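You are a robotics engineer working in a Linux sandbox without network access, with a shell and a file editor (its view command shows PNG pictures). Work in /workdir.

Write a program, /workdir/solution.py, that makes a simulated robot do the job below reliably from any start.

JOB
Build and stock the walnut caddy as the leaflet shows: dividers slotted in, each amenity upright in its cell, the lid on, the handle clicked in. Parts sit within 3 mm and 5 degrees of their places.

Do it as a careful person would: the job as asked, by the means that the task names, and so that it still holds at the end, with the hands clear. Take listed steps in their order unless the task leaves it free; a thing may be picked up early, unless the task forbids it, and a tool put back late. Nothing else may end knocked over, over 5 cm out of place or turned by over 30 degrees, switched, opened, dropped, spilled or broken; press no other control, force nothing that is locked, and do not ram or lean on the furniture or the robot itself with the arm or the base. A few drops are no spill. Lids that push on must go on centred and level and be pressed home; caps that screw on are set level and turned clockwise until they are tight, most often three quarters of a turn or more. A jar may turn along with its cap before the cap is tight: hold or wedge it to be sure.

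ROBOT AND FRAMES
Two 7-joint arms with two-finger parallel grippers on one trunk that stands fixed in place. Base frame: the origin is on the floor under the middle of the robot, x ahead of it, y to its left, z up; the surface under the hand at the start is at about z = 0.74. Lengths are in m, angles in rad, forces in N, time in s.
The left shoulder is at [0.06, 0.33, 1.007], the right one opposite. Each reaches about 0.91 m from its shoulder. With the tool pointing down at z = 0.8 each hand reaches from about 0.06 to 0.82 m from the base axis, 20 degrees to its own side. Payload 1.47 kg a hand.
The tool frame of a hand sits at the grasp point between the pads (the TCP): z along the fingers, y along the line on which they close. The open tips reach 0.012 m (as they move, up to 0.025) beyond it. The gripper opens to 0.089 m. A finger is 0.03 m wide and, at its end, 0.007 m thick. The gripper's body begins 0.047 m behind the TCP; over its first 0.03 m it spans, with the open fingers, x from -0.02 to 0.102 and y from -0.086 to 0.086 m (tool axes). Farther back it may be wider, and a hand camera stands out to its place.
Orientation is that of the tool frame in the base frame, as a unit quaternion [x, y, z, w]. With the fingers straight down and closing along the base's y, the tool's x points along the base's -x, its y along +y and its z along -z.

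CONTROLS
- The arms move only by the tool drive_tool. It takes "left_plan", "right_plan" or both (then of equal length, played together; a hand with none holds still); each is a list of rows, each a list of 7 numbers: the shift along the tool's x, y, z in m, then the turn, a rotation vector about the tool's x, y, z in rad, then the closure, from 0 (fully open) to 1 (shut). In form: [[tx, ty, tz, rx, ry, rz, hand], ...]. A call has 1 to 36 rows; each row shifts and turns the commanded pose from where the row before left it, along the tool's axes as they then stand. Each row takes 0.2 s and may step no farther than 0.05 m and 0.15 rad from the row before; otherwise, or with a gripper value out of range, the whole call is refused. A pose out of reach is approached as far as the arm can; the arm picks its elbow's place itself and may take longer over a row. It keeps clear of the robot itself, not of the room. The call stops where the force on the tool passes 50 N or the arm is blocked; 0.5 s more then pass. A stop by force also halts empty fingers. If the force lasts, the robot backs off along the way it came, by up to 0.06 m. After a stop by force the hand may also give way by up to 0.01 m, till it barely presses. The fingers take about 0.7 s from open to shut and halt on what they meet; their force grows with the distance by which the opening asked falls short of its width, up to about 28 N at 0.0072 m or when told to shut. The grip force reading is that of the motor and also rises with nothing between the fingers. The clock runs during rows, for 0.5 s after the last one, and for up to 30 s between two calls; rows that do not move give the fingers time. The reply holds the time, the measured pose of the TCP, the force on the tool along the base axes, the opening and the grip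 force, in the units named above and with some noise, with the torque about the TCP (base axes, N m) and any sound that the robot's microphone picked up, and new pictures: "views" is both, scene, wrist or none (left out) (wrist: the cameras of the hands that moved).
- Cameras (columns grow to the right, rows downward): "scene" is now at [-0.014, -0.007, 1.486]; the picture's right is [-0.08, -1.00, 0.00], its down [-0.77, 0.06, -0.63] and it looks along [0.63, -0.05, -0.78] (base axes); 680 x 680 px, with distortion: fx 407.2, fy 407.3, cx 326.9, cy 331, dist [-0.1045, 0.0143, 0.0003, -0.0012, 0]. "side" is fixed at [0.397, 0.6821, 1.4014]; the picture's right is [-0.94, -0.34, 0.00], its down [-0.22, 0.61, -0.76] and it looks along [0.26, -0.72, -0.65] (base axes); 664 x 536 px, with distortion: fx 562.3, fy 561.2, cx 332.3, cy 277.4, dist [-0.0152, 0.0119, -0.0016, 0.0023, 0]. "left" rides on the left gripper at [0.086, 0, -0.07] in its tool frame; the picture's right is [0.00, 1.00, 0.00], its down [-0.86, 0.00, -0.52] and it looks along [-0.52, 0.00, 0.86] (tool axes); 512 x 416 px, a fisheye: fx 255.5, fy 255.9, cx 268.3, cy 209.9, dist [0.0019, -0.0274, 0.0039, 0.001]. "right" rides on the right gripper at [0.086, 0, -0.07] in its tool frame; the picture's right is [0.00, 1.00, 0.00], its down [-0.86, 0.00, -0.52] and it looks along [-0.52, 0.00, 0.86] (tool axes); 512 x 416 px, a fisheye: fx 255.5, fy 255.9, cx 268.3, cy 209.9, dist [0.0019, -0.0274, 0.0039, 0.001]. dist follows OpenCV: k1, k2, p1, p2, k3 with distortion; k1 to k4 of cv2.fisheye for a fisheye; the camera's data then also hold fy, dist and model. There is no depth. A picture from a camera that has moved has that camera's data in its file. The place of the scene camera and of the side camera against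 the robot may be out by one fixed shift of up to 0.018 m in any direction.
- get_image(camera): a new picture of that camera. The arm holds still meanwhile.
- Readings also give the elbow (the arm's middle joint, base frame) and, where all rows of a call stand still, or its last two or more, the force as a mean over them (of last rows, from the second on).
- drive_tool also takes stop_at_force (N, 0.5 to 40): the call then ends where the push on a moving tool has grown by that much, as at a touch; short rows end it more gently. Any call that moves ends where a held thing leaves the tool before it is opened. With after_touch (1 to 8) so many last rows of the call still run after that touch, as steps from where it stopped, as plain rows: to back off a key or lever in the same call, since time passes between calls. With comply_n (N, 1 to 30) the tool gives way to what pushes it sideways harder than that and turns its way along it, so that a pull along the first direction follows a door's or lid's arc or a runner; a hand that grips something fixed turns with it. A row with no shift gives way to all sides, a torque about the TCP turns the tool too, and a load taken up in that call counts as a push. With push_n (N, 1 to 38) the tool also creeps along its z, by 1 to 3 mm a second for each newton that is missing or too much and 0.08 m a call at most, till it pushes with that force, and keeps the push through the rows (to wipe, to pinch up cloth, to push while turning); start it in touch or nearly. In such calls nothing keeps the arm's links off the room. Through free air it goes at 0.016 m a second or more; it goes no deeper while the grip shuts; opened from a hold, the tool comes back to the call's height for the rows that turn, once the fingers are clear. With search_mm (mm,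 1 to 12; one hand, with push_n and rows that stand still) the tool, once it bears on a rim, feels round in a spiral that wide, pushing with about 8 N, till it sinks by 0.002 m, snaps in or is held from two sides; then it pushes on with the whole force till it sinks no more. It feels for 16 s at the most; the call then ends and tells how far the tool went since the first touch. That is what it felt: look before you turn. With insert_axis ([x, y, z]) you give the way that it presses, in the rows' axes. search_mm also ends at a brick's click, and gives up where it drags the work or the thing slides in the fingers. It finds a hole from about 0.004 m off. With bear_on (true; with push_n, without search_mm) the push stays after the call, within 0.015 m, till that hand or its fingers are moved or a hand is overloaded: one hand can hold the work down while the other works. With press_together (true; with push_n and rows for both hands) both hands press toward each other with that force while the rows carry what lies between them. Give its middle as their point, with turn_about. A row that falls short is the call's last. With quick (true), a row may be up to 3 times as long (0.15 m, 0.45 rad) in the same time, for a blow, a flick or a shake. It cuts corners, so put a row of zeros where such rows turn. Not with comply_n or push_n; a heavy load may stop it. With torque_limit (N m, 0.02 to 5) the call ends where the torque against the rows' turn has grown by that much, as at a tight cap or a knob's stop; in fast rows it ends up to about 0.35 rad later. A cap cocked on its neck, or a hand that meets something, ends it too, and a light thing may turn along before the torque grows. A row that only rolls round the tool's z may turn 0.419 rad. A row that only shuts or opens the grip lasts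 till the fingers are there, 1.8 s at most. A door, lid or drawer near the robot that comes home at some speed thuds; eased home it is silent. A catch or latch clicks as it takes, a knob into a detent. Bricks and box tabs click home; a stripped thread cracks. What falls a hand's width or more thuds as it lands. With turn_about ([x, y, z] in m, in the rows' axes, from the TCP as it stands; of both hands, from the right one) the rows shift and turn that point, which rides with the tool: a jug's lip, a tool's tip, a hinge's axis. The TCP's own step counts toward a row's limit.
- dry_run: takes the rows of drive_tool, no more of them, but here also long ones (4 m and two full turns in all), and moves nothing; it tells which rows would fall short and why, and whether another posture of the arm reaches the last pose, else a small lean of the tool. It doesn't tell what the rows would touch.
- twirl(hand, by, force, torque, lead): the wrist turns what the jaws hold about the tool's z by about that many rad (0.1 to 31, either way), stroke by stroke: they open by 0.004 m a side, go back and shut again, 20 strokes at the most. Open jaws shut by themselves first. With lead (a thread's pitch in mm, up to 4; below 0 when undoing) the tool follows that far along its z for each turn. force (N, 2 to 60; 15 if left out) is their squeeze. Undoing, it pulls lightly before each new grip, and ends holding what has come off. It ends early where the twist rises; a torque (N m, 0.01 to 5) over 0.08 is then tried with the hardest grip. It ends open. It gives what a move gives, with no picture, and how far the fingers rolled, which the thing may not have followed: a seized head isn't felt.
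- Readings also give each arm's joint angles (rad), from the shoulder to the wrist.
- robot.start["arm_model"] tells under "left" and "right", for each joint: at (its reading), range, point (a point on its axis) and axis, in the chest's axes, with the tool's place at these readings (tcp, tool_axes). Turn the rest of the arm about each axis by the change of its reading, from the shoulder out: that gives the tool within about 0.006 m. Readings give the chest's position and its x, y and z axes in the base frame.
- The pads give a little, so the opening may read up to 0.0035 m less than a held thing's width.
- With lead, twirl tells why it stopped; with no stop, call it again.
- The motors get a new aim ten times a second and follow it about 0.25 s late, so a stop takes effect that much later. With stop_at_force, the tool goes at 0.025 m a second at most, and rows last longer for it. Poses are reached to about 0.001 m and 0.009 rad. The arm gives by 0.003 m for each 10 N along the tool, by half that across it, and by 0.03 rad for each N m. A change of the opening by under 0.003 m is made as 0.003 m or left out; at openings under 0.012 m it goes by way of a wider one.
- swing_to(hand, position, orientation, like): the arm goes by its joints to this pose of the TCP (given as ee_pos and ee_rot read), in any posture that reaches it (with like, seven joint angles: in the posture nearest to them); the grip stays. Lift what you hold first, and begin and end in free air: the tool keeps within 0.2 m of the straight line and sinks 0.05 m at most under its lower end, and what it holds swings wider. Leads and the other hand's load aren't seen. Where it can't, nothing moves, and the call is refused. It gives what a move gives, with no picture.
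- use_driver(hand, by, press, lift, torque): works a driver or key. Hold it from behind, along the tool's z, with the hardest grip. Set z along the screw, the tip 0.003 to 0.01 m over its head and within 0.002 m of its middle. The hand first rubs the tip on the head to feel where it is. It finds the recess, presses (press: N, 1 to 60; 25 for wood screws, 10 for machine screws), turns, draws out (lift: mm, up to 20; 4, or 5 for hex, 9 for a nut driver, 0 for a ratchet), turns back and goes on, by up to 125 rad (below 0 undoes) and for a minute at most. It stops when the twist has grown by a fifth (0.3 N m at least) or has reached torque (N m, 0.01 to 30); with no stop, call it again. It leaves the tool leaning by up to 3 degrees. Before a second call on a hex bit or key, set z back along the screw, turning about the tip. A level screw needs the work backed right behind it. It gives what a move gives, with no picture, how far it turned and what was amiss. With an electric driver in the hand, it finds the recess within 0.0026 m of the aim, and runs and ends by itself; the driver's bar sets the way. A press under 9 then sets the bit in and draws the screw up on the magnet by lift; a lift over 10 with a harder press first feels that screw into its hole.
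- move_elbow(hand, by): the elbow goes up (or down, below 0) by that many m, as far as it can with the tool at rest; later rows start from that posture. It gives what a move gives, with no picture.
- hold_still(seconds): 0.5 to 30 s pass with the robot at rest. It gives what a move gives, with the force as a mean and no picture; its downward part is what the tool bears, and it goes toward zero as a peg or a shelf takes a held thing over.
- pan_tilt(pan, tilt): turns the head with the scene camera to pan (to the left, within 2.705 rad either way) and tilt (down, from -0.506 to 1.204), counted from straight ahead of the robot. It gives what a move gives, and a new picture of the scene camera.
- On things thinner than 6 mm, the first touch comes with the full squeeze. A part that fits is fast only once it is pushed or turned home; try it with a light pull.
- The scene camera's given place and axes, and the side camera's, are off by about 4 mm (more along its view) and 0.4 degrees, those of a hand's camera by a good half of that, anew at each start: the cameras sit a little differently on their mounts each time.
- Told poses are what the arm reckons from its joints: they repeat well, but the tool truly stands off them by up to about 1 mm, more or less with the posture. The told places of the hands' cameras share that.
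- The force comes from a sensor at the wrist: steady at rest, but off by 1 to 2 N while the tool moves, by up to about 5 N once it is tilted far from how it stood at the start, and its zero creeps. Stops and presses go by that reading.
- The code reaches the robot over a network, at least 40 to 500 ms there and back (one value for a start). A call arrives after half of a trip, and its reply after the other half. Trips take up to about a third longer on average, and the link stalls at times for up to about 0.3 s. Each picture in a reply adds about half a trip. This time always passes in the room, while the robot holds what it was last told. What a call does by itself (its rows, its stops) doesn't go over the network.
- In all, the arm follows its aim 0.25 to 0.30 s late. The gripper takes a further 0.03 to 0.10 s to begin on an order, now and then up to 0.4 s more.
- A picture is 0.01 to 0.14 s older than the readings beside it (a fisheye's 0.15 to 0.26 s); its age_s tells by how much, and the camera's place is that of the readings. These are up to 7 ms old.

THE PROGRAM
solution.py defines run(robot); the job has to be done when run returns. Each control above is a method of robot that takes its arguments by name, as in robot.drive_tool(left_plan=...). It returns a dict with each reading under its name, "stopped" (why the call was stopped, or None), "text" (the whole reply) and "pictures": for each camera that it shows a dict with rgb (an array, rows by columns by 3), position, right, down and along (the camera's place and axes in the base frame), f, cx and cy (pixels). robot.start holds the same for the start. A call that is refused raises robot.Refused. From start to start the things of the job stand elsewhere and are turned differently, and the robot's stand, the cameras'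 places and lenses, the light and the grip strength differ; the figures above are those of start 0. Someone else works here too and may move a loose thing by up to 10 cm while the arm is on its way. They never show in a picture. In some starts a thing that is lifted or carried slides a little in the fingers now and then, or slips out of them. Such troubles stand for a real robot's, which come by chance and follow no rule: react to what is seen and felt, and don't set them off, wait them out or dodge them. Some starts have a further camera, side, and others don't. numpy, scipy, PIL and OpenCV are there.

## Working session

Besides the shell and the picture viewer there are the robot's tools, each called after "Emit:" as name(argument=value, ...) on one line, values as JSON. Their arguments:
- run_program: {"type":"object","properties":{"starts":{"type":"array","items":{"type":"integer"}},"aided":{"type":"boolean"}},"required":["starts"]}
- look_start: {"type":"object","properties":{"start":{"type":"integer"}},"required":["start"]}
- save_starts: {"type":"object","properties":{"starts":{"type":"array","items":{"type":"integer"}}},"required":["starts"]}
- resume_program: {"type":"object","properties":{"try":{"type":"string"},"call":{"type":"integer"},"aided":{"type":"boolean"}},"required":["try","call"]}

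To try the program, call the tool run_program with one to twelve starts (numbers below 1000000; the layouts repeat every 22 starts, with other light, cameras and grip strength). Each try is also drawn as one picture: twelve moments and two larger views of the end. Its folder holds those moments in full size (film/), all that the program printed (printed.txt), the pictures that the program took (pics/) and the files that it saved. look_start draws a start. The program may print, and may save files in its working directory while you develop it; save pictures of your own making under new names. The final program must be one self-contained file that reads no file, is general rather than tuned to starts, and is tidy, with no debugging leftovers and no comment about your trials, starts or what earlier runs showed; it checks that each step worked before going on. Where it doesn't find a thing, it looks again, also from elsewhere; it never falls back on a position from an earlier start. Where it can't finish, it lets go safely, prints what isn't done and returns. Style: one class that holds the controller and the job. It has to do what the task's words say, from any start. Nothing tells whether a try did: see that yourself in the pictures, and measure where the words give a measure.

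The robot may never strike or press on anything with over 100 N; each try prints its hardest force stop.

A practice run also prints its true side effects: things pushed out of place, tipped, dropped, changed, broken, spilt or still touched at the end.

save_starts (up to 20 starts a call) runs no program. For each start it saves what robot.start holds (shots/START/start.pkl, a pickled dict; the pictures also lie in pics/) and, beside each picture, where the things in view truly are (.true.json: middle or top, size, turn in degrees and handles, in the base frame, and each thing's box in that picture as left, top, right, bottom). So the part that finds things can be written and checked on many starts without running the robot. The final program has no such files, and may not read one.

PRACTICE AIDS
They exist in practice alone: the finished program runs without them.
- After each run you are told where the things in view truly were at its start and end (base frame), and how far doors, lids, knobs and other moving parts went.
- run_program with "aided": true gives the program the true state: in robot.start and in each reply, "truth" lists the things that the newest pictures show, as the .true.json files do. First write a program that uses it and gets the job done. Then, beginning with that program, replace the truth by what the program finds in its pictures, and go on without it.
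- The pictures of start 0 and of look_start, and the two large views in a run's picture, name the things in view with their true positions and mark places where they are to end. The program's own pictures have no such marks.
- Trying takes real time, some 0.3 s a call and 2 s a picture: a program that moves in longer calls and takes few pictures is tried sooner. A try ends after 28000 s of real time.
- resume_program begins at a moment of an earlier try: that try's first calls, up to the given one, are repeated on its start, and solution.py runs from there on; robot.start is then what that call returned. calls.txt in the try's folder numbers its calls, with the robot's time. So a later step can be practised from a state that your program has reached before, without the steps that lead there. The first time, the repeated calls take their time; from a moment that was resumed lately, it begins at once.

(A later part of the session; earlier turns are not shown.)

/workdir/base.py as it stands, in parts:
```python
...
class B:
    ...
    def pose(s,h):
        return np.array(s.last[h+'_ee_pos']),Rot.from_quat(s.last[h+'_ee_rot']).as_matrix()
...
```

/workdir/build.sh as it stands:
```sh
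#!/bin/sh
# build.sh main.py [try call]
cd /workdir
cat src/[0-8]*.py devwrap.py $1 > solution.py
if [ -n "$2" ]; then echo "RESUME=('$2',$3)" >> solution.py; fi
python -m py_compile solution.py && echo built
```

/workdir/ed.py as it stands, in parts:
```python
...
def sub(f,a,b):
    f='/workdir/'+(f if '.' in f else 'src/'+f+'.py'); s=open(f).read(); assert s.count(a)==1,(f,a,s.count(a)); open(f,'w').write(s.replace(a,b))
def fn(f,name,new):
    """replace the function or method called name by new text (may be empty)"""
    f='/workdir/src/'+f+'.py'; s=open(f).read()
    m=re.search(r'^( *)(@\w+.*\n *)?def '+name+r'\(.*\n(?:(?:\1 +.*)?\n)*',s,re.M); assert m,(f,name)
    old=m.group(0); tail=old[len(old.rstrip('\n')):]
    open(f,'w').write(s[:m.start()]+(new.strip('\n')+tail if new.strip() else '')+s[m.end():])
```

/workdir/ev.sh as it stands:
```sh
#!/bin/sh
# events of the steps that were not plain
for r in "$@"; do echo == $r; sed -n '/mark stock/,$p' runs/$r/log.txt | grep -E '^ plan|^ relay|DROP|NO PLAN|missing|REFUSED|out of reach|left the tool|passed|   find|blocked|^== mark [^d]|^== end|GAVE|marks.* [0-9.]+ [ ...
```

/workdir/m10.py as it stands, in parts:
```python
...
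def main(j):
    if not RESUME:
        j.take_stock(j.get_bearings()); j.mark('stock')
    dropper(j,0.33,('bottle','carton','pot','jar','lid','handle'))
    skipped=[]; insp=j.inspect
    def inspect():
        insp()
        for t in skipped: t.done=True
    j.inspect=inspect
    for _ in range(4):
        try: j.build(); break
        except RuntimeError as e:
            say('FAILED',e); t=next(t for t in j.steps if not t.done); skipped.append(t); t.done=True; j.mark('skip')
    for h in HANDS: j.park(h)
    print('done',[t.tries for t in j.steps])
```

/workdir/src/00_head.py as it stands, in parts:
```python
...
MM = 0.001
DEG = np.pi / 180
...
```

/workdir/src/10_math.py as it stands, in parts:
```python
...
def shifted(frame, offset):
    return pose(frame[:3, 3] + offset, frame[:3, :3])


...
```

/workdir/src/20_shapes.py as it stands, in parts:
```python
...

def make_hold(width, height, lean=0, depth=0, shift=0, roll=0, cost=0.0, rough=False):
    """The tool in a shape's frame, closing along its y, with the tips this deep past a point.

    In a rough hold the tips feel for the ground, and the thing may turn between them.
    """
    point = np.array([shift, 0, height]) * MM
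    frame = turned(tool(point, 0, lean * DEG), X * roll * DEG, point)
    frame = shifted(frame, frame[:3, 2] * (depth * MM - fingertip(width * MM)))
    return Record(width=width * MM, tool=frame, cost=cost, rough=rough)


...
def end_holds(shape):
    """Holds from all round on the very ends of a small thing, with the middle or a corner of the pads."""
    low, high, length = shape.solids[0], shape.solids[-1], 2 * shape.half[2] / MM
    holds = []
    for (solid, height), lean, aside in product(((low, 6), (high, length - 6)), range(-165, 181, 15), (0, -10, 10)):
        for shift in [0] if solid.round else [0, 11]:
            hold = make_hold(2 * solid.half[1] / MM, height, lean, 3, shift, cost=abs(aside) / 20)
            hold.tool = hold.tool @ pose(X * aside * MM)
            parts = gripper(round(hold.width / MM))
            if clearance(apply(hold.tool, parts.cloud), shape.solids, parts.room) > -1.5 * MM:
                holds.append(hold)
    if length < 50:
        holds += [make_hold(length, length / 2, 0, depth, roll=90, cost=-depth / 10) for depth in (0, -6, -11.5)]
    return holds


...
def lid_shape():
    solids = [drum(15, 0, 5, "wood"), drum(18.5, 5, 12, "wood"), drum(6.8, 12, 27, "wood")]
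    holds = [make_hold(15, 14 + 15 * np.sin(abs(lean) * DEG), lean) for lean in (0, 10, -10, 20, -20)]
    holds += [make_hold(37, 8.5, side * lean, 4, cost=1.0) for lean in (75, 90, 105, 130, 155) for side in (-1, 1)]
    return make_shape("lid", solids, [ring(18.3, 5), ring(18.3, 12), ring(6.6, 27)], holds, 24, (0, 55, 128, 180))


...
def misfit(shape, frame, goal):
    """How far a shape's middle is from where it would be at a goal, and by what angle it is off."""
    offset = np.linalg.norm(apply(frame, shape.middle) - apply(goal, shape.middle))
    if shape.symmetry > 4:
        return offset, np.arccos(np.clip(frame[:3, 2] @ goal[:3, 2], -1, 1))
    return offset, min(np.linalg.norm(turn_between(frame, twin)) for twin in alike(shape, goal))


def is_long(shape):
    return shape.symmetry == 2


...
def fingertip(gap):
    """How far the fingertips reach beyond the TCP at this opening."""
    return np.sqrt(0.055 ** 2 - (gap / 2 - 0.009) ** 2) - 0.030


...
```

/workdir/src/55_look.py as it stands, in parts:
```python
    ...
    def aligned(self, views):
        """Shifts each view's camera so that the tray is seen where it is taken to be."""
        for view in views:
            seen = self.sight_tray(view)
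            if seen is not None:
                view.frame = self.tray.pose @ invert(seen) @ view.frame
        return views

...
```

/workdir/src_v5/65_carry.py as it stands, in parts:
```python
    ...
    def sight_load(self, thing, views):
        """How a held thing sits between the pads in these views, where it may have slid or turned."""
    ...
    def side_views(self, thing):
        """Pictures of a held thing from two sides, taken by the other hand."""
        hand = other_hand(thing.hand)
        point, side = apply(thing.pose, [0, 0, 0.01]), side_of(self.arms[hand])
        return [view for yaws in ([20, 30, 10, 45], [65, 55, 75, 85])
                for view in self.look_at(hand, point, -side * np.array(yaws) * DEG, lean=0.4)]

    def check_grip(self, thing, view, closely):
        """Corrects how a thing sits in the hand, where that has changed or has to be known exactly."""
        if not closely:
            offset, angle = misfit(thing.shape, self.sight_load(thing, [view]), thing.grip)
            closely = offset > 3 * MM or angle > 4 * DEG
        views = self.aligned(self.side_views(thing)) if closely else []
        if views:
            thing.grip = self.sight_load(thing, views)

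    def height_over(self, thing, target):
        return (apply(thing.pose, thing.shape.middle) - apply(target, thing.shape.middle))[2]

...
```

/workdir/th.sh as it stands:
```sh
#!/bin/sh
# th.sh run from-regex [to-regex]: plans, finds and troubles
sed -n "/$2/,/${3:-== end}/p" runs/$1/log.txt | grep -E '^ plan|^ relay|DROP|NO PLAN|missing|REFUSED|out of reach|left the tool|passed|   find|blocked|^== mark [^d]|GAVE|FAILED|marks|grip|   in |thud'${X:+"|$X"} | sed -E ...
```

```bash
cd /workdir && sed -n '/plan mouth rinse aside/,/mark hair/p' runs/025_start112/log.txt | grep -E 'mouth|hair|grip|   in |load|stopped' | sed -E 's/e\[[^]]*\]//; s/T \[[^]]*\]//' | cut -c1-170 | head -70
```

```text
 plan mouth rinse aside r (sl20 w3.2 r2.9)>(sl20 w2.4 r3.9) c1.5 g22
   track mouth rinse [0.7988 -0.3105 0.7584] tilt 88.3 az 0 yaw 179.9 1.07 moved [ 0.5 -0.3  1.3]
   grip 0.0328 27.6 [-0.9  0.6  0.3] [-0.2068  0.8117  0.9314]
   load right 1 shift [-0.5  0.3  0.1] turn [-0.1 -4.6  0.2] [1.09 1.09]
   load left 1 shift [-2.   0.   0.5] turn [ 0. -3. -0.] [1.01 1.07]
   in [0. 0. 0.] [-0.2  1.  -2.3]
   track mouth rinse [0.3492 0.0572 0.7582] tilt 89.8 az 90 yaw 48.7 1.02 moved [-0.6  2.2  0.3]
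   misfit mouth rinse 275.9 90.2
 plan mouth rinse home l (sl55 w1.6 r3.7)>(sl35 w1.6 r6.2) c2.9 g22
   track mouth rinse [0.3486 0.0571 0.7581] tilt 90.0 az 90 yaw 17.0 1.02 moved [-0.6 -0.1 -0.1]
   grip 0.032 28.3 [0.8 1.8 0.1] [ 0.5357 -0.3638 -0.4938]
   load left 1 shift [-4.8 -0.4  4.8] turn [  0.1 -18.4  -0. ] [0.67 1.04]
  #456 t1039 drive l [0.6021, 0.172, 0.8544]  F [-0.3, -0.3, 1.3]  gap 0.032 28.2 stopped in row 5 (left hand): the force on the tool changed by as much as was asked; the
   in [0. 0. 0.] [ 0.5 -1.6 29. ]
  #461 t1046 drive l [0.6016, 0.1733, 0.855]  F [-0.3, -0.3, 1.1]  gap 0.032 27.9 stopped in row 5 (left hand): the force on the tool changed by as much as was asked; the
   in [0. 0. 0.] [-0.1  0.1 29.7]
  #466 t1052 drive l [0.6019, 0.1738, 0.8555]  F [-0.4, -0.5, 1.7]  gap 0.032 27.8 stopped in row 4 (left hand): the force on the tool changed by as much as was asked; th
   in [0. 0. 0.] [ 0.2 -0.  30. ]
  #470 t1062 drive l [0.3476, 0.1212, 0.7878]  F [0.6, 1.6, -0.3]  gap 0.032 27.6 stopped in row 3 (left hand): the force on the tool changed by as much as was asked; the
   in [0. 0. 0.] [-1.3  0.3 17.1]
  #472 t1064 drive l [0.3512, 0.121, 0.7871]  F [1.0, 1.6, 0.0]  gap 0.032 27.7 stopped in row 3 (left hand): the force on the tool changed by as much as was asked; the c
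   in [1. 0. 0.] [ 2.3 -0.  17. ]
  #474 t1067 drive l [0.3475, 0.1212, 0.7863]  F [0.7, 1.5, -1.3]  gap 0.032 28.7 stopped in row 3 (left hand): the force on the tool changed by as much as was asked; the
   in [-1.  0.  0.] [-1.5  0.2 16.1]
  #476 t1070 drive l [0.3499, 0.1215, 0.7862]  F [0.7, 1.8, -0.4]  gap 0.032 28.2 stopped in row 4 (left hand): the force on the tool changed by as much as was asked; the
   in [0.5 0.9 0. ] [ 0.9  0.5 16. ]
  #478 t1072 drive l [0.348, 0.1199, 0.7857]  F [1.0, 1.6, -1.0]  gap 0.032 28.2 stopped in row 3 (left hand): the force on the tool changed by as much as was asked; the 
   in [-0.5 -0.9  0. ] [-1. -1. 15.]
  #480 t1075 drive l [0.3484, 0.1217, 0.7844]  F [0.9, 1.4, -0.8]  gap 0.032 27.8 stopped in row 5 (left hand): the force on the tool changed by as much as was asked; the
   in [-0.5  0.9  0. ] [-0.8  0.6 14.4]
  #482 t1078 drive l [0.3503, 0.1204, 0.7847]  F [1.2, 1.4, -0.3]  gap 0.032 27.9 stopped in row 4 (left hand): the force on the tool changed by as much as was asked; the
   in [ 0.5 -0.9  0. ] [ 1.2 -0.6 14.2]
  #483 t1079 drive l [0.35, 0.1201, 0.7844]  F [1.0, 1.5, -0.9]  gap 0.032 27.4 stopped in row 2 (left hand): the force on the tool changed by as much as was asked; the c
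   find mouth rinse 3 [0.3497 0.0562 0.7577] tilt 87.7 az 89 yaw -92.9 1.2
   misfit mouth rinse 274.7 92.3
 plan mouth rinse home l (sl57 w1.6 r4.1)>(sl35 w1.6 r6.2) c4.3 g22
   track mouth rinse [0.3503 0.0572 0.7593] tilt 89.2 az 90 yaw -97.5 1.0 moved [ 0.6  1.  -1.2]
   grip 0.032 27.7 [ 1.2  1.5 -0.2] [-0.0075  0.0083  0.2691]
   load left 1 shift [-2.6 -0.3  4. ] turn [-0.1  1.6  0.1] [0.99 1.01]
  #507 t1131 drive l [0.6014, 0.1727, 0.8279]  F [0.2, 0.0, 1.5]  gap 0.032 27.4 stopped in row 14 (left hand): the force on the tool changed by as much as was asked; the
   in [0. 0. 0.] [0.1 0.2 2.3]
   track mouth rinse [0.6097 0.1870 0.7616] tilt 0.1 az -178 yaw 60.0 1.03 moved [ 1.6  3.  -0. ]
   misfit mouth rinse 3.3 0.1
 plan mouth rinse home l (sl0 w0.8 r30.0)>(sl0 w0.8 r30.0) c0.4 g22
   track mouth rinse [0.6094 0.1863 0.7616] tilt 0.1 az 173 yaw 60.0 1.07 moved [-0.3 -0.7 -0. ]
   grip 0.0208 27.7 [ 0.7 -0.1  1.1] [ 0.3979 -0.3901 -0.04  ]
   load left 1 shift [1.9 0.1 1.4] turn [0.1 0.3 0. ] [0.95 0.92]
  #520 t1154 drive l [0.609, 0.1841, 0.8675]  F [0.8, 0.0, 1.1]  gap 0.0203 28.4 stopped in row 13 (left hand): the force on the tool changed by as much as was asked; the
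   in [0. 0. 0.] [1.  0.  4.5]
   track mouth rinse [0.6060 0.1841 0.7614] tilt 0.1 az -140 yaw 29.9 1.05 moved [-0.7 -0.1  0. ]
   misfit mouth rinse 2.1 0.1
== mark mouth rinse call 524 t1158 cpu 152
   misfit hair balm 243.4 0.1
 plan hair balm home r (sl10 w0.7 r18.5)>(sl10 w0.7 r13.7) c0.4 g22
   track hair balm [0.7318 -0.0769 0.7529] tilt 0.0 az 153 yaw 0.0 1.08 moved [ 0.2  0.6 -0. ]
   grip 0.0208 27.8 [-0.5  0.7  0.8] [0.4539 0.0346 1.4462]
   load right 1 shift [ 0.1  0.3 -1.7] turn [ 0.2  0.5 -0. ] [0.93 0.93]
  #536 t1185 drive r [0.6059, 0.1334, 0.8658]  F [-0.4, 0.5, 1.4]  gap 0.0208 27.6 stopped in row 15 (right hand): the force on the tool changed by as much as was asked; 
   in [0. 0. 0.] [ 1.8  0.1 -0.6]
   track hair balm [0.6087 0.1332 0.7612] tilt 0.2 az -172 yaw -0.1 1.06 moved [ 0.8 -0.2  0. ]
   misfit hair balm 0.8 0.2
== mark hair balm call 540 t1190 cpu 152
```

```bash
cd /workdir && for f in runs/02[3-5]_*/log.txt; do awk -v r=$(basename $(dirname $f)) '/^ plan lid/{p=$0} /^ plan/&&!/plan lid/{p=""} p&&/   grip/{print r, p, $2; p=""}' $f; done | grep -v 'sl0 .*sl0 ' | sed 's/_start/ /; s/ plan lid//'; echo; echo all failed grips; for f in runs/02[4-5]_*/log.txt; do awk -v r=$(basename $(dirname $f)) '/^ plan/{p=$0} /   grip 0.0 /{print r, p, $2}' $f; done
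```

```text
023 67  home r (sl35 w1.7 r9.3)>(sl20 w1.7 r7.0) c1.3 g22 0.0
023 68  home r (sl29 w1.2 r14.8)>(sl10 w1.1 r7.0) c0.9 g22 0.0144
023 78  aside r (sl27 w2.3 r1.4)>(sl50 w2.0 r3.6) c3.6 g22 0.0375
023 80  home l (sl18 w2.9 r15.7)>(sl20 w2.9 r7.0) c0.9 g22 0.0148
024 108  home l (sl36 w5.6 r10.4)>(sl20 w5.6 r7.0) c1.5 g22 0.0
024 109  home l (sl10 w0.8 r6.1)>(sl10 w0.6 r7.0) c0.4 g22 0.0144
025 112  home l (sl10 w3.3 r12.8)>(sl20 w3.4 r7.0) c0.8 g22 0.0148
025 119  home l (sl36 w6.0 r2.3)>(sl20 w5.5 r7.0) c2.6 g7 0.0
025 124  home l (sl18 w2.9 r15.3)>(sl20 w2.9 r7.0) c0.9 g22 0.0148
025 126  home l (sl2 w1.8 r13.7)>(sl0 w1.7 r7.0) c0.2 g22 0.0145
025 127  aside l (sl5 w3.3 r13.6)>(sl5 w3.0 r20.9) c0.9 g22 0.0144
025 127  home r (sl35 w2.2 r14.7)>(sl20 w2.0 r7.0) c1.3 g22 0.0

all failed grips
024_start108  plan lid home l (sl36 w5.6 r10.4)>(sl20 w5.6 r7.0) c1.5 g22 0.0
024_start98  plan foot soak home l (sl0 w1.3 r22.2)>(sl0 w1.4 r3.6) c0.1 g22 0.0
025_start119  plan lid home l (sl36 w6.0 r2.3)>(sl20 w5.5 r7.0) c2.6 g7 0.0
025_start127  plan lid home r (sl35 w2.2 r14.7)>(sl20 w2.0 r7.0) c1.3 g22 0.0
```

```bash
cd /workdir && ./ev.sh 025_start110 025_start111 025_start121 025_start123 025_start124 025_start129 | sed -E 's/^find[^p]*plan LD home .; *$//' | cut -c1-600; echo; grep -h '   load' runs/02[45]_*/log.txt | awk '{print}' | python3 -c "
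import sys,re
n=0;big=0
for l in sys.stdin:
    m=re.findall(r'\[([^]]*)\]',l); s=[float(x) for x in m[0].split()]; t=[float(x) for x in m[1].split()]
    n+=1
    if max(map(abs,t))>8 or sum(x*x for x in s)>64: print(l.strip())
print(n)"
```

```text
== 025_start110
find shoe sponge 3 [.650 -.200 .816] tilt 0.2 yaw -91.9 DOWN 1.18; plan LD home l; 
plan mouth rinse home r; #194 t462 drive r [.725, -.269, .903]  gap 0.0 22.9 stopped in row 5 (right hand): the held thing le; find mouth rinse 3 [.731 -.272 .751] tilt 0.1 yaw 0.0 1.26; plan mouth rinse home r; 
plan bath foam home r; #236 t559 drive r [.654, -.292, .894]  gap 0.0 22.0 stopped in row 4 (right hand): the held thing le; find bath foam 3 [.657 -.293 .751] tilt 0.1 yaw 0.0 1.28; plan bath foam home r; 
plan body butter home r; #358 t821 drive r [.428, -0.223, .848]  gap 0.0 21.6 stopped in row 5 (right hand): the held thing l; find body butter 3 [.426 -.224 .738] tilt 0.1 yaw 0.0 1.26; NO PLAN body butter; find body butter 3 [.426 -.224 .738] tilt 0.2 yaw 0.0 1.25; plan body butter home r; 
== 025_start111
plan mouth rinse aside r; plan mouth rinse home l; 
plan hand cream aside r; plan hand cream home l; plan hand cream home r; 
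== 025_start121
find shoe sponge 3 [.642 -.292 .750] tilt 0.2 yaw -16.1 1.16; plan LD home r; 
plan mouth rinse home r; #203 t435 drive r [.692, -.307, .950]  gap 0.0 22.5 stopped in row 4 (right hand): the held thing le; find mouth rinse 3 [.706 -.354 .751] tilt 0.1 yaw 0.0 1.26; plan mouth rinse home r; 
plan handle home l; #436 t899 drive l [.753, .133, .942]  gap 0.0 22.8 stopped in row 5 (left hand): the held thing left; find handle 3 [.753 .135 .752] tilt 0.1 yaw 89.7 1.17; plan handle home l; 
== 025_start123

plan shaving foam home r; #311 t736 drive r [.557, -.023, .950]  gap .032 0.1 stopped in row 8 (right hand): the held thing le; find shaving foam 3 [.556 -.024 .761] tilt 0.0 yaw 89.4 1.19; 
plan cream jar home l; plan cream jar home r; 
plan face scrub aside r; plan face scrub home l; 
== 025_start124
plan SD home l; #110 t259 drive l [.654, .354, 0.849]  gap 0.0 22.7 stopped in row 8 (left hand): the held thing lef; find SD 3 [.655 .355 .751] tilt 0.1 yaw -0.1 1.3; marks 2.21 .404; plan SD home l; 
plan SD home l; #174 t409 drive l [.627, .304, .848]  gap 0.0 22.6 stopped in row 7 (left hand): the held thing left; find SD 3 [.639 .359 .763] tilt 0.2 yaw -0.1 1.28; marks 3.26 1.05; plan SD home l; 
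plan hand cream aside r; plan hand cream home l; 
plan shoe sponge home r; plan shoe sponge home l; 
plan lid home l; plan lid aside r; plan cream jar home l; 
== 025_start129
find shoe sponge 3 [.674 -.155 .751] tilt 0.1 yaw 8.5 1.09; find face scrub 3 [.428 -.224 .756] tilt 87.8 yaw 175.4 1.25; marks 2.99 .654; plan LD home l; 
plan hand cream aside r; plan hand cream home l; plan hand cream home r; 
plan face scrub aside r; plan face scrub aside l; #392 t836 drive l [.348, -.024, .812]  gap 0.0 19.9 stopped in row 11 (left hand): the held thing le; find face scrub 3 [.380 -.054 .739] tilt 0.1 yaw 0.0 1.29; plan face scrub home r; 

load right 2 shift [13.2 -0.1 -0.8] turn [ 0.5 -0.1  0.4] [0.95 1.1 ]
load left 1 shift [-4.8 -0.4  4.8] turn [  0.1 -18.4  -0. ] [0.67 1.04]
load left 1 shift [-10.2   0.   10.2] turn [-0.   1.6  0. ] [0.55 0.65]
load right 1 shift [-19.7  -0.    7.9] turn [ -0.1 -17.2   0.3] [0.73 0.96]
512
```

```bash
cd /workdir && cat ed.py && cat > e1.py <<'EOF'
from ed import *
sub('20_shapes','''def make_hold(width, height, lean=0, depth=0, shift=0, roll=0, cost=0.0, rough=False):
    """The tool in a shape's frame, closing along its y, with the tips this deep past a point.
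''','''def make_hold(width, height, lean=0, depth=0, shift=0, roll=0, cost=0.0, rough=False, aside=0):
    """The tool in a shape's frame, closing along its y, with the tips this deep past a point and aside from it.
''')
sub('20_shapes','''    frame = shifted(frame, frame[:3, 2] * (depth * MM - fingertip(width * MM)))
''','''    frame = frame @ pose((aside * MM, 0, depth * MM - fingertip(width * MM)))
''')
sub('20_shapes','''height, lean, 3, shift, cost=abs(aside) / 20)
            hold.tool = hold.tool @ pose(X * aside * MM)
''','''height, lean, 3, shift, cost=abs(aside) / 20, aside=aside)
''')
sub('20_shapes','''    holds = [make_hold(15, 14 + 15 * np.sin(abs(lean) * DEG), lean) for lean in (0, 10, -10, 20, -20)]
''','''    holds = [make_hold(15, 14 + 8 * np.sin(abs(lean) * DEG), lean, aside=-7 * np.sign(lean))
             for lean in (0, 10, -10, 20, -20)]
''')
fn('65_carry','check_grip','''    def check_grip(self, thing, view, closely):
        """Corrects how a thing sits in the hand, where that has changed or has to be known exactly."""
        seen = thing.grip if is_long(thing.shape) else self.sight_load(thing, [view])
        offset, angle = misfit(thing.shape, seen, thing.grip)
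        changed = offset > 3 * MM or angle > 4 * DEG
        views = self.aligned(self.side_views(thing)) if closely or changed else []
        if views:
            thing.grip = self.sight_load(thing, views)
        elif changed:
            thing.grip = seen
''')
EOF
python e1.py; grep -n -A12 'def check_grip' src/65_carry.py; grep -n -B3 -A8 'shift \[-10.2   0.   10.2\]\|shift \[-19.7' runs/02[45]_*/log.txt | grep -E 'load|   in |plan|track' | cut -c1-200
```

```text
import re
def sub(f,a,b):
    f='/workdir/'+(f if '.' in f else 'src/'+f+'.py'); s=open(f).read(); assert s.count(a)==1,(f,a,s.count(a)); open(f,'w').write(s.replace(a,b))
def fn(f,name,new):
    """replace the function or method called name by new text (may be empty)"""
    f='/workdir/src/'+f+'.py'; s=open(f).read()
    m=re.search(r'^( *)(@\w+.*\n *)?def '+name+r'\(.*\n(?:(?:\1 +.*)?\n)*',s,re.M); assert m,(f,name)
    old=m.group(0); tail=old[len(old.rstrip('\n')):]
    open(f,'w').write(s[:m.start()]+(new.strip('\n')+tail if new.strip() else '')+s[m.end():])
86:    def check_grip(self, thing, view, closely):
87-        """Corrects how a thing sits in the hand, where that has changed or has to be known exactly."""
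88-        seen = thing.grip if is_long(thing.shape) else self.sight_load(thing, [view])
89-        offset, angle = misfit(thing.shape, seen, thing.grip)
90-        changed = offset > 3 * MM or angle > 4 * DEG
91-        views = self.aligned(self.side_views(thing)) if closely or changed else []
92-        if views:
93-            thing.grip = self.sight_load(thing, views)
94-        elif changed:
95-            thing.grip = seen
96-
97-    def height_over(self, thing, target):
98-        return (apply(thing.pose, thing.shape.middle) - apply(target, thing.shape.middle))[2]
runs/025_start112/log.txt:971:   load left 1 shift [-10.2   0.   10.2] turn [-0.   1.6  0. ] [0.55 0.65]
runs/025_start112/log.txt-977-   load right 1 shift [-0.9 -0.2 -2. ] turn [-0.1  1.3  0. ] [0.85 0.78]
runs/025_start124/log.txt:404:   load right 1 shift [-19.7  -0.    7.9] turn [ -0.1 -17.2   0.3] [0.73 0.96]
runs/025_start124/log.txt-412-   load left 2 shift [-0.7 -0.4  2.1] turn [-0.4  1.1  0.1] [1. 1.]
```

```bash
cd /workdir && cat > e1.py <<'EOF'
from ed import *
fn('65_carry','check_grip','''    def check_grip(self, thing, view, closely):
        """Corrects how a thing sits in the hand, where that has changed or has to be known exactly.

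        The other hand's camera tells that best; the hand's own is the last resort.
        """
        seen = thing.grip if is_long(thing.shape) else self.sight_load(thing, [view])
        offset, angle = misfit(thing.shape, seen, thing.grip)
        views = self.aligned(self.side_views(thing)) if closely or offset > 3 * MM or angle > 4 * DEG else []
        if views:
            thing.grip = self.sight_load(thing, views)
        elif closely:
            thing.grip = seen
''')
EOF
python e1.py; sed -i 's/dropper(j,0.33,/dropper(j,0.3,/' m10.py; ./build.sh m10.py; grep -c . solution.py; ls runs | grep 023; grep -h DROP runs/023_*/log.txt | cut -c1-60 | head -40
```

```text
built
1819
023_start66
023_start67
023_start68
023_start69
023_start78
023_start80
 DROP hair balm [0.7315 -0.1275 0.8019] tilt 0.2 az -178 yaw
 DROP cotton buds [0.5688 -0.1999 0.8013] tilt 0.3 az 2 yaw 
 DROP foot soak [0.5704 -0.1281 0.8153] tilt 0.4 az 123 yaw 
 DROP lid [0.4972 0.0000 0.8231] tilt 0.3 az 117 yaw 1.8
 DROP hand cream [0.3208 -0.0470 0.9011] tilt 90.0 az 90 yaw
 DROP sewing kit [0.5584 -0.0135 0.8464] tilt 0.3 az -159 ya
 DROP shaving foam [0.5754 -0.1589 0.8482] tilt 0.1 az 141 y
 DROP cream jar [0.4255 -0.2558 0.8724] tilt 0.2 az 83 yaw -
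 DROP face scrub [0.4920 -0.0857 0.8236] tilt 0.4 az 101 yaw
 DROP lid [0.4777 0.1509 0.8041] tilt 0.2 az -127 yaw 15.3
 DROP mouth rinse [0.7997 -0.3112 0.8646] tilt 88.8 az -1 ya
 DROP hair balm [0.6599 0.0469 0.8118] tilt 0.3 az -171 yaw 
 DROP bath foam [0.6481 -0.0876 0.8355] tilt 0.2 az 171 yaw 
 DROP shaving foam [0.6065 -0.0207 0.8704] tilt 0.2 az -172 
 DROP body butter [0.4769 -0.0147 0.8226] tilt 0.1 az -74 ya
 DROP handle [0.7556 0.2838 0.8613] tilt 0.2 az -73 yaw 90.1
 DROP mouth rinse [0.7022 -0.1778 0.8605] tilt 0.1 az 45 yaw
 DROP shoe sponge [0.6097 -0.1528 0.8726] tilt 0.3 az -165 y
 DROP cotton buds [0.5593 0.0267 0.8358] tilt 0.3 az 135 yaw
 DROP handle [0.6123 0.1040 0.8723] tilt 0.1 az -45 yaw 90.1
 DROP shoe sponge [0.6499 -0.2004 0.8613] tilt 0.5 az -150 y
 DROP shaving foam [0.6339 -0.1113 0.8711] tilt 0.0 az 0 yaw
 DROP cream jar [0.4538 -0.2494 0.8276] tilt 68.2 az -70 yaw
 DROP lid [0.4819 0.0456 0.8228] tilt 0.4 az -150 yaw -6.9
 DROP handle [0.5771 0.0705 0.8722] tilt 0.1 az 51 yaw 90.1
 DROP mouth rinse [0.6635 0.1343 0.8371] tilt 22.5 az -47 ya
 DROP bath foam [0.6522 0.0550 0.8253] tilt 22.0 az -47 yaw 
 DROP shoe sponge [0.6455 0.0439 0.8709] tilt 0.1 az -165 ya
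 DROP body butter [0.5461 0.0885 0.8234] tilt 0.2 az -161 ya
 DROP foot soak [0.5552 0.1285 0.8468] tilt 0.2 az -23 yaw 4
 DROP handle [0.6444 0.1876 0.8721] tilt 0.2 az -96 yaw 90.0
```

Emit:
run_program(starts=[67,69,78,80], aided=true)

```text
start 67: the program ran to its end; ended at 1650 s after 739 calls; force stops 0; side effects: none; picture: runs/026_start67/film.png
truly, at the start (base frame, m): long divider middle [0.68, -0.065, 0.767], turned -90.0 degrees; long divider middle [0.718, -0.065, 0.767], turned -90.0 degrees; short divider middle [0.605, 0.245, 0.767], turned 0.0 degrees; short divider middle [0.605, 0.2, 0.767], turned 0.0 degrees; short divider middle [0.605, 0.155, 0.767], turned 0.0 degrees; mouth rinse middle [0.838, -0.398, 0.757], turned -91.0 degrees; hair balm middle [0.712, -0.206, 0.798], turned 144.0 degrees; bath foam middle [0.687, -0.48, 0.756], turned -4.0 degrees; hand cream middle [0.834, -0.314, 0.756], turned -87.0 degrees; sewing kit carton middle [0.569, -0.372, 0.785], turned -97.0 degrees; shoe sponge carton middle [0.65, -0.3, 0.785], turned -92.0 degrees; cotton buds carton middle [0.569, -0.3, 0.785], turned -87.0 degrees; shaving foam carton middle [0.609, -0.229, 0.785], turned -57.0 degrees; face scrub pot middle [0.46, -0.349, 0.775], turned 78.0 degrees; body butter pot middle [0.402, -0.412, 0.763], turned -134.0 degrees; foot soak pot middle [0.631, -0.393, 0.775], turned 68.0 degrees
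truly, at the end (base frame, m): long divider middle [0.532, -0.045, 0.777], turned -90.0 degrees; long divider middle [0.584, -0.045, 0.777], turned -90.0 degrees; short divider middle [0.558, 0.007, 0.777], turned 0.0 degrees; short divider middle [0.558, -0.045, 0.777], turned 0.0 degrees; short divider middle [0.558, -0.097, 0.777], turned 0.0 degrees; mouth rinse middle [0.61, 0.032, 0.808], turned 18.0 degrees; hair balm middle [0.611, -0.018, 0.808], turned 157.0 degrees; bath foam middle [0.61, -0.07, 0.808], turned 157.0 degrees; hand cream middle [0.61, -0.124, 0.808], turned 140.0 degrees; sewing kit carton middle [0.558, 0.033, 0.795], turned -90.0 degrees; shoe sponge carton middle [0.557, -0.02, 0.795], turned -90.0 degrees; cotton buds carton middle [0.558, -0.071, 0.795], turned -90.0 degrees; shaving foam carton middle [0.558, -0.123, 0.795], turned -90.0 degrees; face scrub pot middle [0.505, 0.033, 0.785], turned 124.0 degrees; body butter pot middle [0.506, -0.019, 0.785], turned -89.0 degrees; foot soak pot middle [0.506, -0.07, 0.785], turned 97.0 degrees
done [1, 1, 1, 2, 1, 2, 2, 1, 3, 2, 1, 1, 1, 1, 1, 1, 1, 6, 3]

start 69: the program ran to its end; ended at 1941 s after 961 calls; force stops 0; side effects: none; picture: runs/026_start69/film.png
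truly, at the start (base frame, m): long divider middle [0.68, 0.035, 0.767], turned -90.0 degrees; long divider middle [0.718, 0.035, 0.767], turned -90.0 degrees; short divider middle [0.605, 0.345, 0.767], turned 0.0 degrees; short divider middle [0.605, 0.3, 0.767], turned 0.0 degrees; short divider middle [0.605, 0.255, 0.767], turned 0.0 degrees; mouth rinse middle [0.731, -0.272, 0.798], turned -110.0 degrees; hair balm middle [0.749, -0.129, 0.798], turned -131.0 degrees; bath foam middle [0.648, -0.29, 0.798], turned 3.0 degrees; hand cream middle [0.731, -0.2, 0.798], turned -65.0 degrees; sewing kit carton middle [0.569, -0.272, 0.785], turned -97.0 degrees; shoe sponge carton middle [0.65, -0.2, 0.785], turned -92.0 degrees; cotton buds carton middle [0.573, -0.207, 0.785], turned 47.0 degrees; shaving foam carton middle [0.65, -0.128, 0.785], turned -82.0 degrees; face scrub pot middle [0.401, -0.152, 0.763], turned 158.0 degrees; body butter pot middle [0.394, -0.283, 0.759], turned -91.0 degrees; foot soak pot middle [0.569, -0.128, 0.775], turned -90.0 degrees
truly, at the end (base frame, m): long divider middle [0.532, 0.055, 0.777], turned -90.0 degrees; long divider middle [0.584, 0.055, 0.777], turned -90.0 degrees; short divider middle [0.558, 0.107, 0.777], turned 0.0 degrees; short divider middle [0.559, 0.055, 0.777], turned 0.0 degrees; short divider middle [0.559, 0.003, 0.777], turned 0.0 degrees; mouth rinse middle [0.609, 0.134, 0.808], turned -79.0 degrees; hair balm middle [0.61, 0.08, 0.808], turned -115.0 degrees; bath foam middle [0.61, 0.029, 0.808], turned 33.0 degrees; hand cream middle [0.611, -0.023, 0.808], turned -50.0 degrees; sewing kit carton middle [0.557, 0.133, 0.795], turned 0.0 degrees; shoe sponge carton middle [0.558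, 0.082, 0.795], turned -90.0 degrees; cotton buds carton middle [0.557, 0.028, 0.795], turned 1.0 degrees; shaving foam carton middle [0.559, -0.022, 0.795], turned -180.0 degrees; face scrub pot middle [0.321, -0.001, 0.759], turned -159.0 degrees; body butter pot middle [0.342, -0.146, 0.759], turned -62.0 degrees; foot soak pot middle [0.507, 0.029, 0.785], turned -76.0 degrees
FAILED the face scrub won't go to its place
FAILED the body butter won't go to its place
done [1, 1, 1, 1, 1, 1, 2, 1, 1, 2, 3, 2, 2, 1, 12, 12, 1, 1, 2]

start 78: the program ran to its end; ended at 1755 s after 820 calls; force stops 0; side effects: none; picture: runs/026_start78/film.png
truly, at the start (base frame, m): long divider middle [0.68, 0.035, 0.767], turned -90.0 degrees; long divider middle [0.718, 0.035, 0.767], turned -90.0 degrees; short divider middle [0.605, 0.345, 0.767], turned 0.0 degrees; short divider middle [0.605, 0.3, 0.767], turned 0.0 degrees; short divider middle [0.605, 0.255, 0.767], turned 0.0 degrees; mouth rinse middle [0.702, -0.295, 0.798], turned 171.0 degrees; hair balm middle [0.705, -0.127, 0.798], turned -6.0 degrees; bath foam middle [0.646, -0.379, 0.756], turned -174.0 degrees; hand cream middle [0.843, -0.203, 0.756], turned 89.0 degrees; sewing kit carton middle [0.569, -0.272, 0.785], turned -97.0 degrees; shoe sponge carton middle [0.65, -0.2, 0.785], turned -92.0 degrees; cotton buds carton middle [0.569, -0.2, 0.785], turned -87.0 degrees; shaving foam carton middle [0.634, -0.111, 0.785], turned -106.0 degrees; face scrub pot middle [0.403, -0.282, 0.759], turned 97.0 degrees; body butter pot middle [0.384, -0.182, 0.763], turned -35.0 degrees; foot soak pot middle [0.56, -0.111, 0.775], turned 66.0 degrees
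truly, at the end (base frame, m): long divider middle [0.532, 0.055, 0.777], turned -90.0 degrees; long divider middle [0.584, 0.055, 0.777], turned -90.0 degrees; short divider middle [0.558, 0.107, 0.777], turned 0.0 degrees; short divider middle [0.558, 0.056, 0.777], turned 0.0 degrees; short divider middle [0.558, 0.004, 0.777], turned 0.0 degrees; mouth rinse middle [0.61, 0.134, 0.808], turned -157.0 degrees; hair balm middle [0.611, 0.081, 0.808], turned 9.0 degrees; bath foam middle [0.611, 0.029, 0.808], turned -143.0 degrees; hand cream middle [0.61, -0.024, 0.808], turned 160.0 degrees; sewing kit carton middle [0.558, 0.133, 0.795], turned 1.0 degrees; shoe sponge carton middle [0.558, 0.081, 0.795], turned -90.0 degrees; cotton buds carton middle [0.558, 0.028, 0.795], turned 0.0 degrees; shaving foam carton middle [0.558, -0.023, 0.795], turned 0.0 degrees; face scrub pot middle [0.508, 0.133, 0.785], turned 64.0 degrees; body butter pot middle [0.506, 0.08, 0.785], turned -9.0 degrees; foot soak pot middle [0.507, 0.029, 0.785], turned 80.0 degrees
done [1, 1, 1, 1, 1, 2, 1, 1, 4, 1, 1, 2, 4, 2, 6, 2, 1, 2, 2]

start 80: the program ran to its end; ended at 1752 s after 744 calls; force stops 0; side effects: none; picture: runs/026_start80/film.png
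truly, at the start (base frame, m): long divider middle [0.73, 0.135, 0.767], turned -90.0 degrees; long divider middle [0.768, 0.135, 0.767], turned -90.0 degrees; short divider middle [0.655, 0.445, 0.767], turned 0.0 degrees; short divider middle [0.655, 0.4, 0.767], turned 0.0 degrees; short divider middle [0.655, 0.355, 0.767], turned 0.0 degrees; mouth rinse middle [0.744, -0.277, 0.756], turned -3.0 degrees; hair balm middle [0.781, -0.028, 0.798], turned -95.0 degrees; bath foam middle [0.686, -0.263, 0.756], turned -177.0 degrees; hand cream middle [0.872, -0.125, 0.757], turned 92.0 degrees; sewing kit carton middle [0.619, -0.172, 0.785], turned -97.0 degrees; shoe sponge carton middle [0.687, -0.117, 0.785], turned -159.0 degrees; cotton buds carton middle [0.619, -0.1, 0.785], turned -87.0 degrees; shaving foam carton middle [0.698, -0.017, 0.785], turned -71.0 degrees; face scrub pot middle [0.443, -0.114, 0.763], turned 12.0 degrees; body butter pot middle [0.518, -0.192, 0.775], turned 10.0 degrees; foot soak pot middle [0.619, -0.028, 0.775], turned -90.0 degrees
truly, at the end (base frame, m): long divider middle [0.582, 0.155, 0.777], turned -90.0 degrees; long divider middle [0.634, 0.155, 0.777], turned -90.0 degrees; short divider middle [0.607, 0.207, 0.777], turned 0.0 degrees; short divider middle [0.608, 0.155, 0.777], turned 0.0 degrees; short divider middle [0.608, 0.104, 0.777], turned 0.0 degrees; mouth rinse middle [0.66, 0.233, 0.808], turned 127.0 degrees; hair balm middle [0.66, 0.181, 0.808], turned -80.0 degrees; bath foam middle [0.659, 0.13, 0.808], turned -144.0 degrees; hand cream middle [0.659, 0.077, 0.808], turned 138.0 degrees; sewing kit carton middle [0.608, 0.234, 0.795], turned -90.0 degrees; shoe sponge carton middle [0.608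, 0.18, 0.795], turned -90.0 degrees; cotton buds carton middle [0.608, 0.129, 0.795], turned -90.0 degrees; shaving foam carton middle [0.607, 0.077, 0.795], turned 0.0 degrees; face scrub pot middle [0.556, 0.234, 0.785], turned 41.0 degrees; body butter pot middle [0.555, 0.181, 0.785], turned -167.0 degrees; foot soak pot middle [0.555, 0.13, 0.785], turned -75.0 degrees
done [1, 1, 1, 1, 1, 1, 1, 1, 2, 1, 6, 1, 1, 3, 1, 5, 1, 3, 1]
```

```bash
cd /workdir && N=75 W=150 X='track|load' ./th.sh 026_start69 'mark cream jar' 'mark skip'
```

```text
== mark cream jar call 405 t849 cpu 111
plan face scrub home r (sl0 w0.7 r30.0)>(sl0 w0.8 r5.8) c0.1 g22
track face scrub [.401 -.152 .738] tilt 0.1 yaw 0.0 1.04 moved [1. 0.8 0. ]
marks 2.65 None
grip .037 27.8 [-0.6 0.1 0.6] [-.363 -.571 -.090]
DROP face scrub [.449 -.021 .810] tilt 0.0 yaw -8.0
find face scrub 3 [.412 -.038 .758] tilt 89.6 yaw 139.4 1.25
marks 3.14 .4646526
plan face scrub aside l (sl0 w3.2 r8.6)>(sl0 w3.0 r8.8) c0.7 g22
track face scrub [.412 -.038 .758] tilt 89.3 yaw 139.5 1.07 moved [ 0.3 -0.2 -0.1]
marks None None
grip .037 28.1 [0.3 0.6 0. ] [ 0.73 -.202 -.233]
load left 1 shift [-2. 0.3 2.3] turn [-0. -2.3 0.5] [1.11 1.1 ]
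load right 1 shift [-1.2 -0. -1.2] turn [-0. 0.9 -0.1] [0.99 0.99]
in [0. 0. 0.] [-0.3 0.3 1.2]
track face scrub [.360 -.071 .758] tilt 89.6 yaw 129.9 1.08 moved [-0.7 -2.1 -0.2]
marks None None
plan face scrub aside l (sl0 w3.0 r8.7)>(sl0 w3.0 r8.8) c0.7 g22
track face scrub [.360 -.071 .758] tilt 89.2 yaw 124.8 1.06 moved [-0. -0.2 -0.1]
marks None None
grip .037 28.4 [0.8 0.2 0. ] [-.006 -.599 .285]
load left 1 shift [-2.9 0.2 2.6] turn [-0. -2. 0.1] [1.12 1.12]
load right 1 shift [-1.2 -0. -1.4] turn [-0. 1.8 -0.1] [0.97 0.96]
in [0. 0. 0.] [ 0.8 -0.6 1.5]
track face scrub [.331 -.022 .758] tilt 89.7 yaw 88.6 1.06 moved [-0.6 -1.8 -0.1]
marks None None
plan face scrub aside l (sl0 w3.0 r8.7)>(sl0 w3.0 r8.8) c0.7 g22
track face scrub [.331 -.022 .758] tilt 89.4 yaw 105.4 1.06 moved [-0. 0.2 -0.2]
marks None None
grip .037 27.4 [-0.2 0.2 0. ] [-.049 .081 -.097]
load left 1 shift [-2.6 0.2 2.3] turn [-0. -2.6 0. ] [1.1 1.03]
load right 1 shift [-0.9 -0. -1.2] turn [-0. 1.2 -0.1] [0.97 0.98]
in [0. 0. 0.] [ 0.8 -0.5 1.4]
track face scrub [.333 -.021 .758] tilt 89.5 yaw 136.2 1.06 moved [ 1. -0.7 -0.2]
marks None None
plan face scrub aside l (sl0 w3.0 r8.7)>(sl0 w3.0 r8.8) c0.7 g22
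track face scrub [.333 -.020 .758] tilt 89.4 yaw 132.9 1.08 moved [-0.1 0.3 -0.1]
marks None None
grip .037 27.7 [ 0. -0.1 0.3] [-.452 .048 0.21 ]
load left 1 shift [-2.2 0.2 2.5] turn [-0. -2.4 0.2] [1.11 1.06]
load right 1 shift [-0.8 -0. -1. ] turn [-0. 0.9 -0. ] [0.97 0.97]
in [0. 0. 0.] [ 0.7 -0.7 1.4]
track face scrub [.332 -.021 .758] tilt 89.8 yaw -54.6 1.05 moved [-0.1 -1.1 -0. ]
marks None None
plan face scrub aside l (sl0 w3.0 r8.7)>(sl0 w3.0 r8.8) c0.7 g22
track face scrub [.332 -.021 .758] tilt 89.7 yaw -57.0 1.05 moved [ 0.2 -0.2 0.1]
marks None None
grip .037 27.8 [0. 0.3 0.4] [-.115 -.055 -.051]
load left 1 shift [-3. 0.1 2.5] turn [-0. -3.4 0. ] [1.11 1.13]
load right 1 shift [-1.2 0. -1.1] turn [ 0. 0.2 -0.1] [0.95 0.96]
in [0. 0. 0.] [ 1. -0.1 1.3]
track face scrub [.333 -.021 .758] tilt 89.8 yaw -17.2 1.02 moved [ 1. -1.4 -0.1]
marks None None
plan face scrub aside l (sl0 w3.0 r8.7)>(sl0 w3.0 r8.8) c0.7 g22
track face scrub [.333 -.021 .758] tilt 90.0 yaw 30.5 1.06 moved [-0. 0.1 -0.1]
marks None None
grip .037 27.8 [ 0.1 0.3 -0.1] [ .153 -.207 -.197]
load left 1 shift [-2.9 -0.2 2.1] turn [ 0. -2.8 0. ] [1.1 1.09]
load right 1 shift [-0.9 -0.1 -1.4] turn [-0. 0.9 -0.1] [0.98 0.98]
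in [0. 0. 0.] [ 0.3 -0.5 1.8]
track face scrub [.332 -.020 .758] tilt 89.6 yaw 139.0 1.06 moved [ 0.2 -0.1 -0.1]
marks None None
plan face scrub aside l (sl0 w3.0 r8.7)>(sl0 w3.0 r8.8) c0.7 g22
track face scrub [.332 -.020 .758] tilt 89.9 yaw -112.7 1.05 moved [-0. -0.2 0.2]
marks None None
grip .037 27.3 [0.3 0.2 0. ] [-.574 .298 -.081]
load left 1 shift [-2.4 -0.1 2.3] turn [-0. -3.1 0.1] [1.06 1.09]
REFUSED swing_to it found no way there; nothing moved
load right 1 shift [-0.4 -0.1 -1.3] turn [-0. 0.7 -0. ] [0.96 0.96]
in [0. 0. 0.] [ 0.5 -0.7 1.6]
track face scrub [.332 -.021 .758] tilt 89.7 yaw -35.6 1.05 moved [ 0.7 -0.5 -0.1]
marks None None
plan face scrub aside l (sl0 w3.0 r8.6)>(sl0 w3.0 r8.8) c0.7 g22
track face scrub [.332 -.021 .758] tilt 89.9 yaw 2.2 1.05 moved [-0.3 -0.2 -0.1]
marks None None
```

```bash
cd /workdir && ./ev.sh 026_start67 026_start78 026_start80 | sed -E 's/^find[^p]*plan LD home .; *$//; s/stopped in row [0-9]+ \((left|right) hand\): the held thing[^;]*/SLIP/g; s/ yaw -?[0-9.]+//g; s/plan //g' | cut -c1-900
```

```text
== 026_start67
SD home l; #135 t284 drive l [.573, .035, .850]  gap 0.0 22.1 SLIP; find SD 3 [.583 .091 .751] tilt 0.1 1.23; marks 1.63 .715; SD home r; 
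mouth rinse aside r; mouth rinse home l; 
hand cream aside r; DROP hand cream [.401 -.094 .888] tilt 89.7; find hand cream 3 [.377 -.102 .757] tilt 88.9 1.13; hand cream home l; hand cream home r; 
sewing kit home r; find sewing kit 3 [.518 -.341 .751] tilt 0.1 1.34; sewing kit home r; 
lid home r; lid home l; lid home r; find lid 3 [.479 .152 .751] tilt 0.0 1.26; lid home l; DROP lid [.499 -.054 .823] tilt 0.3; find lid 3 [.427 .168 .764] tilt 55.0 0.2; find lid 3 [.502 -.022 .825] tilt 0.0 DOWN 1.11; lid aside r; find lid 3 [.299 .005 .739] tilt 0.0 1.24; lid home r; 
handle home l; #637 t1359 drive l [.753, 0.135, .990]  gap 0.0 23.0 SLIP; find handle 3 [.703 .081 .760] tilt 0.1 0.2; find handle 3 [.643 .116 .769] tilt 84.1 DOWN 0.99; handle aside l; #668 t1460 drive l [.342, -.049, .902]  gap 0.0 22.7 SLIP; find handle 3 [.210 -.045 .792] tilt 89.3 0.23; find handle 3 [.236 -.043 .743] tilt 87.8 1.14; handle relay r; relay l; 
== 026_start78

mouth rinse home r; mouth rinse home l; 
hand cream aside r; hand cream home l; #298 t636 drive l [0.351, .068, .848]  gap 0.0 22.5 SLIP; find hand cream 3 [.351 -.004 .757] tilt 88.1 1.08; hand cream home r; 
cotton buds home r; DROP cotton buds [.569 -.200 .791] tilt 0.2; find cotton buds 3 [.567 -.200 .751] tilt 0.1 1.37; cotton buds home r; 
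shaving foam home r; DROP shaving foam [.572 -.040 .871] tilt 0.1; find shaving foam 3 [.623 -.168 .769] tilt 89.8 1.36; marks .815 3.64; shaving foam aside r; shaving foam home l; 
cream jar aside r; cream jar home l; 
face scrub aside r; face scrub aside l; face scrub aside l; find face scrub 3 [.350 -.053 .757] tilt 88.3 1.31; marks 3.89 1.18; face scrub aside l; face scrub home r; face scrub home l; 
body butter home r; DROP body butter [.493 .059 .824] tilt 0.1; find body butter 3 [.496 .059 .791] tilt 0.1 0.18; find body butter 3 [.475 .020 .791] tilt 0.1 1.2; body butter home l; 
lid home l; DROP lid [.506 -.023 .823] tilt 0.3; find lid 3 [.435 -.040 .760] tilt 71.7 0.37; find lid 3 [.486 -.007 .800] tilt 38.0 0.97; lid home r; 
handle home l; DROP handle [.558 .054 .872] tilt 0.1; find handle 3 [.462 .253 .760] tilt 10.8 0.27; find handle 3 [.579 .068 .790] tilt 82.5 DOWN 0.97; hand cream home r; 
handle relay l; relay r; 
== 026_start80
hand cream aside r; hand cream home l; 
shoe sponge home r; DROP shoe sponge [.638 .066 .870] tilt 0.3; find shoe sponge 3 [.656 -.021 .769] tilt 89.9 0.74; find shoe sponge 3 [.656 -.021 .769] tilt 89.9 0.74; find shoe sponge 11 [.663 -.033 .768] tilt 89.8 0.94; find shoe sponge 11 [.663 -.033 .768] tilt 89.8 0.94; find shoe sponge 3 [.662 -.034 .769] tilt 89.9 1.04; find shoe sponge 3 [.662 -.034 .769] tilt 89.9 1.04; foot soak aside l; shaving foam aside r; shoe sponge aside l; shoe sponge aside r; shoe sponge home l; 
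body butter home l; DROP body butter [.540 .031 .823] tilt 0.2; find body butter 3 [.860 .075 .758] tilt 90.0 0.43; find body butter 3 [.860 .075 .758] tilt 90.0 0.43; find body butter 11 [.317 -.206 .757] tilt 88.9 1.24; find body butter 3 [.316 -.205 .757] tilt 88.4 1.29; marks 2.38 .486; body butter aside r; body butter aside r; body butter aside r; body butter home l; 
lid home l; DROP lid [.493 .383 .821] tilt 37.3; find lid 3 [.483 .382 .742] tilt 9.4 1.12; lid home l; lid aside r; cream jar home l; 
```

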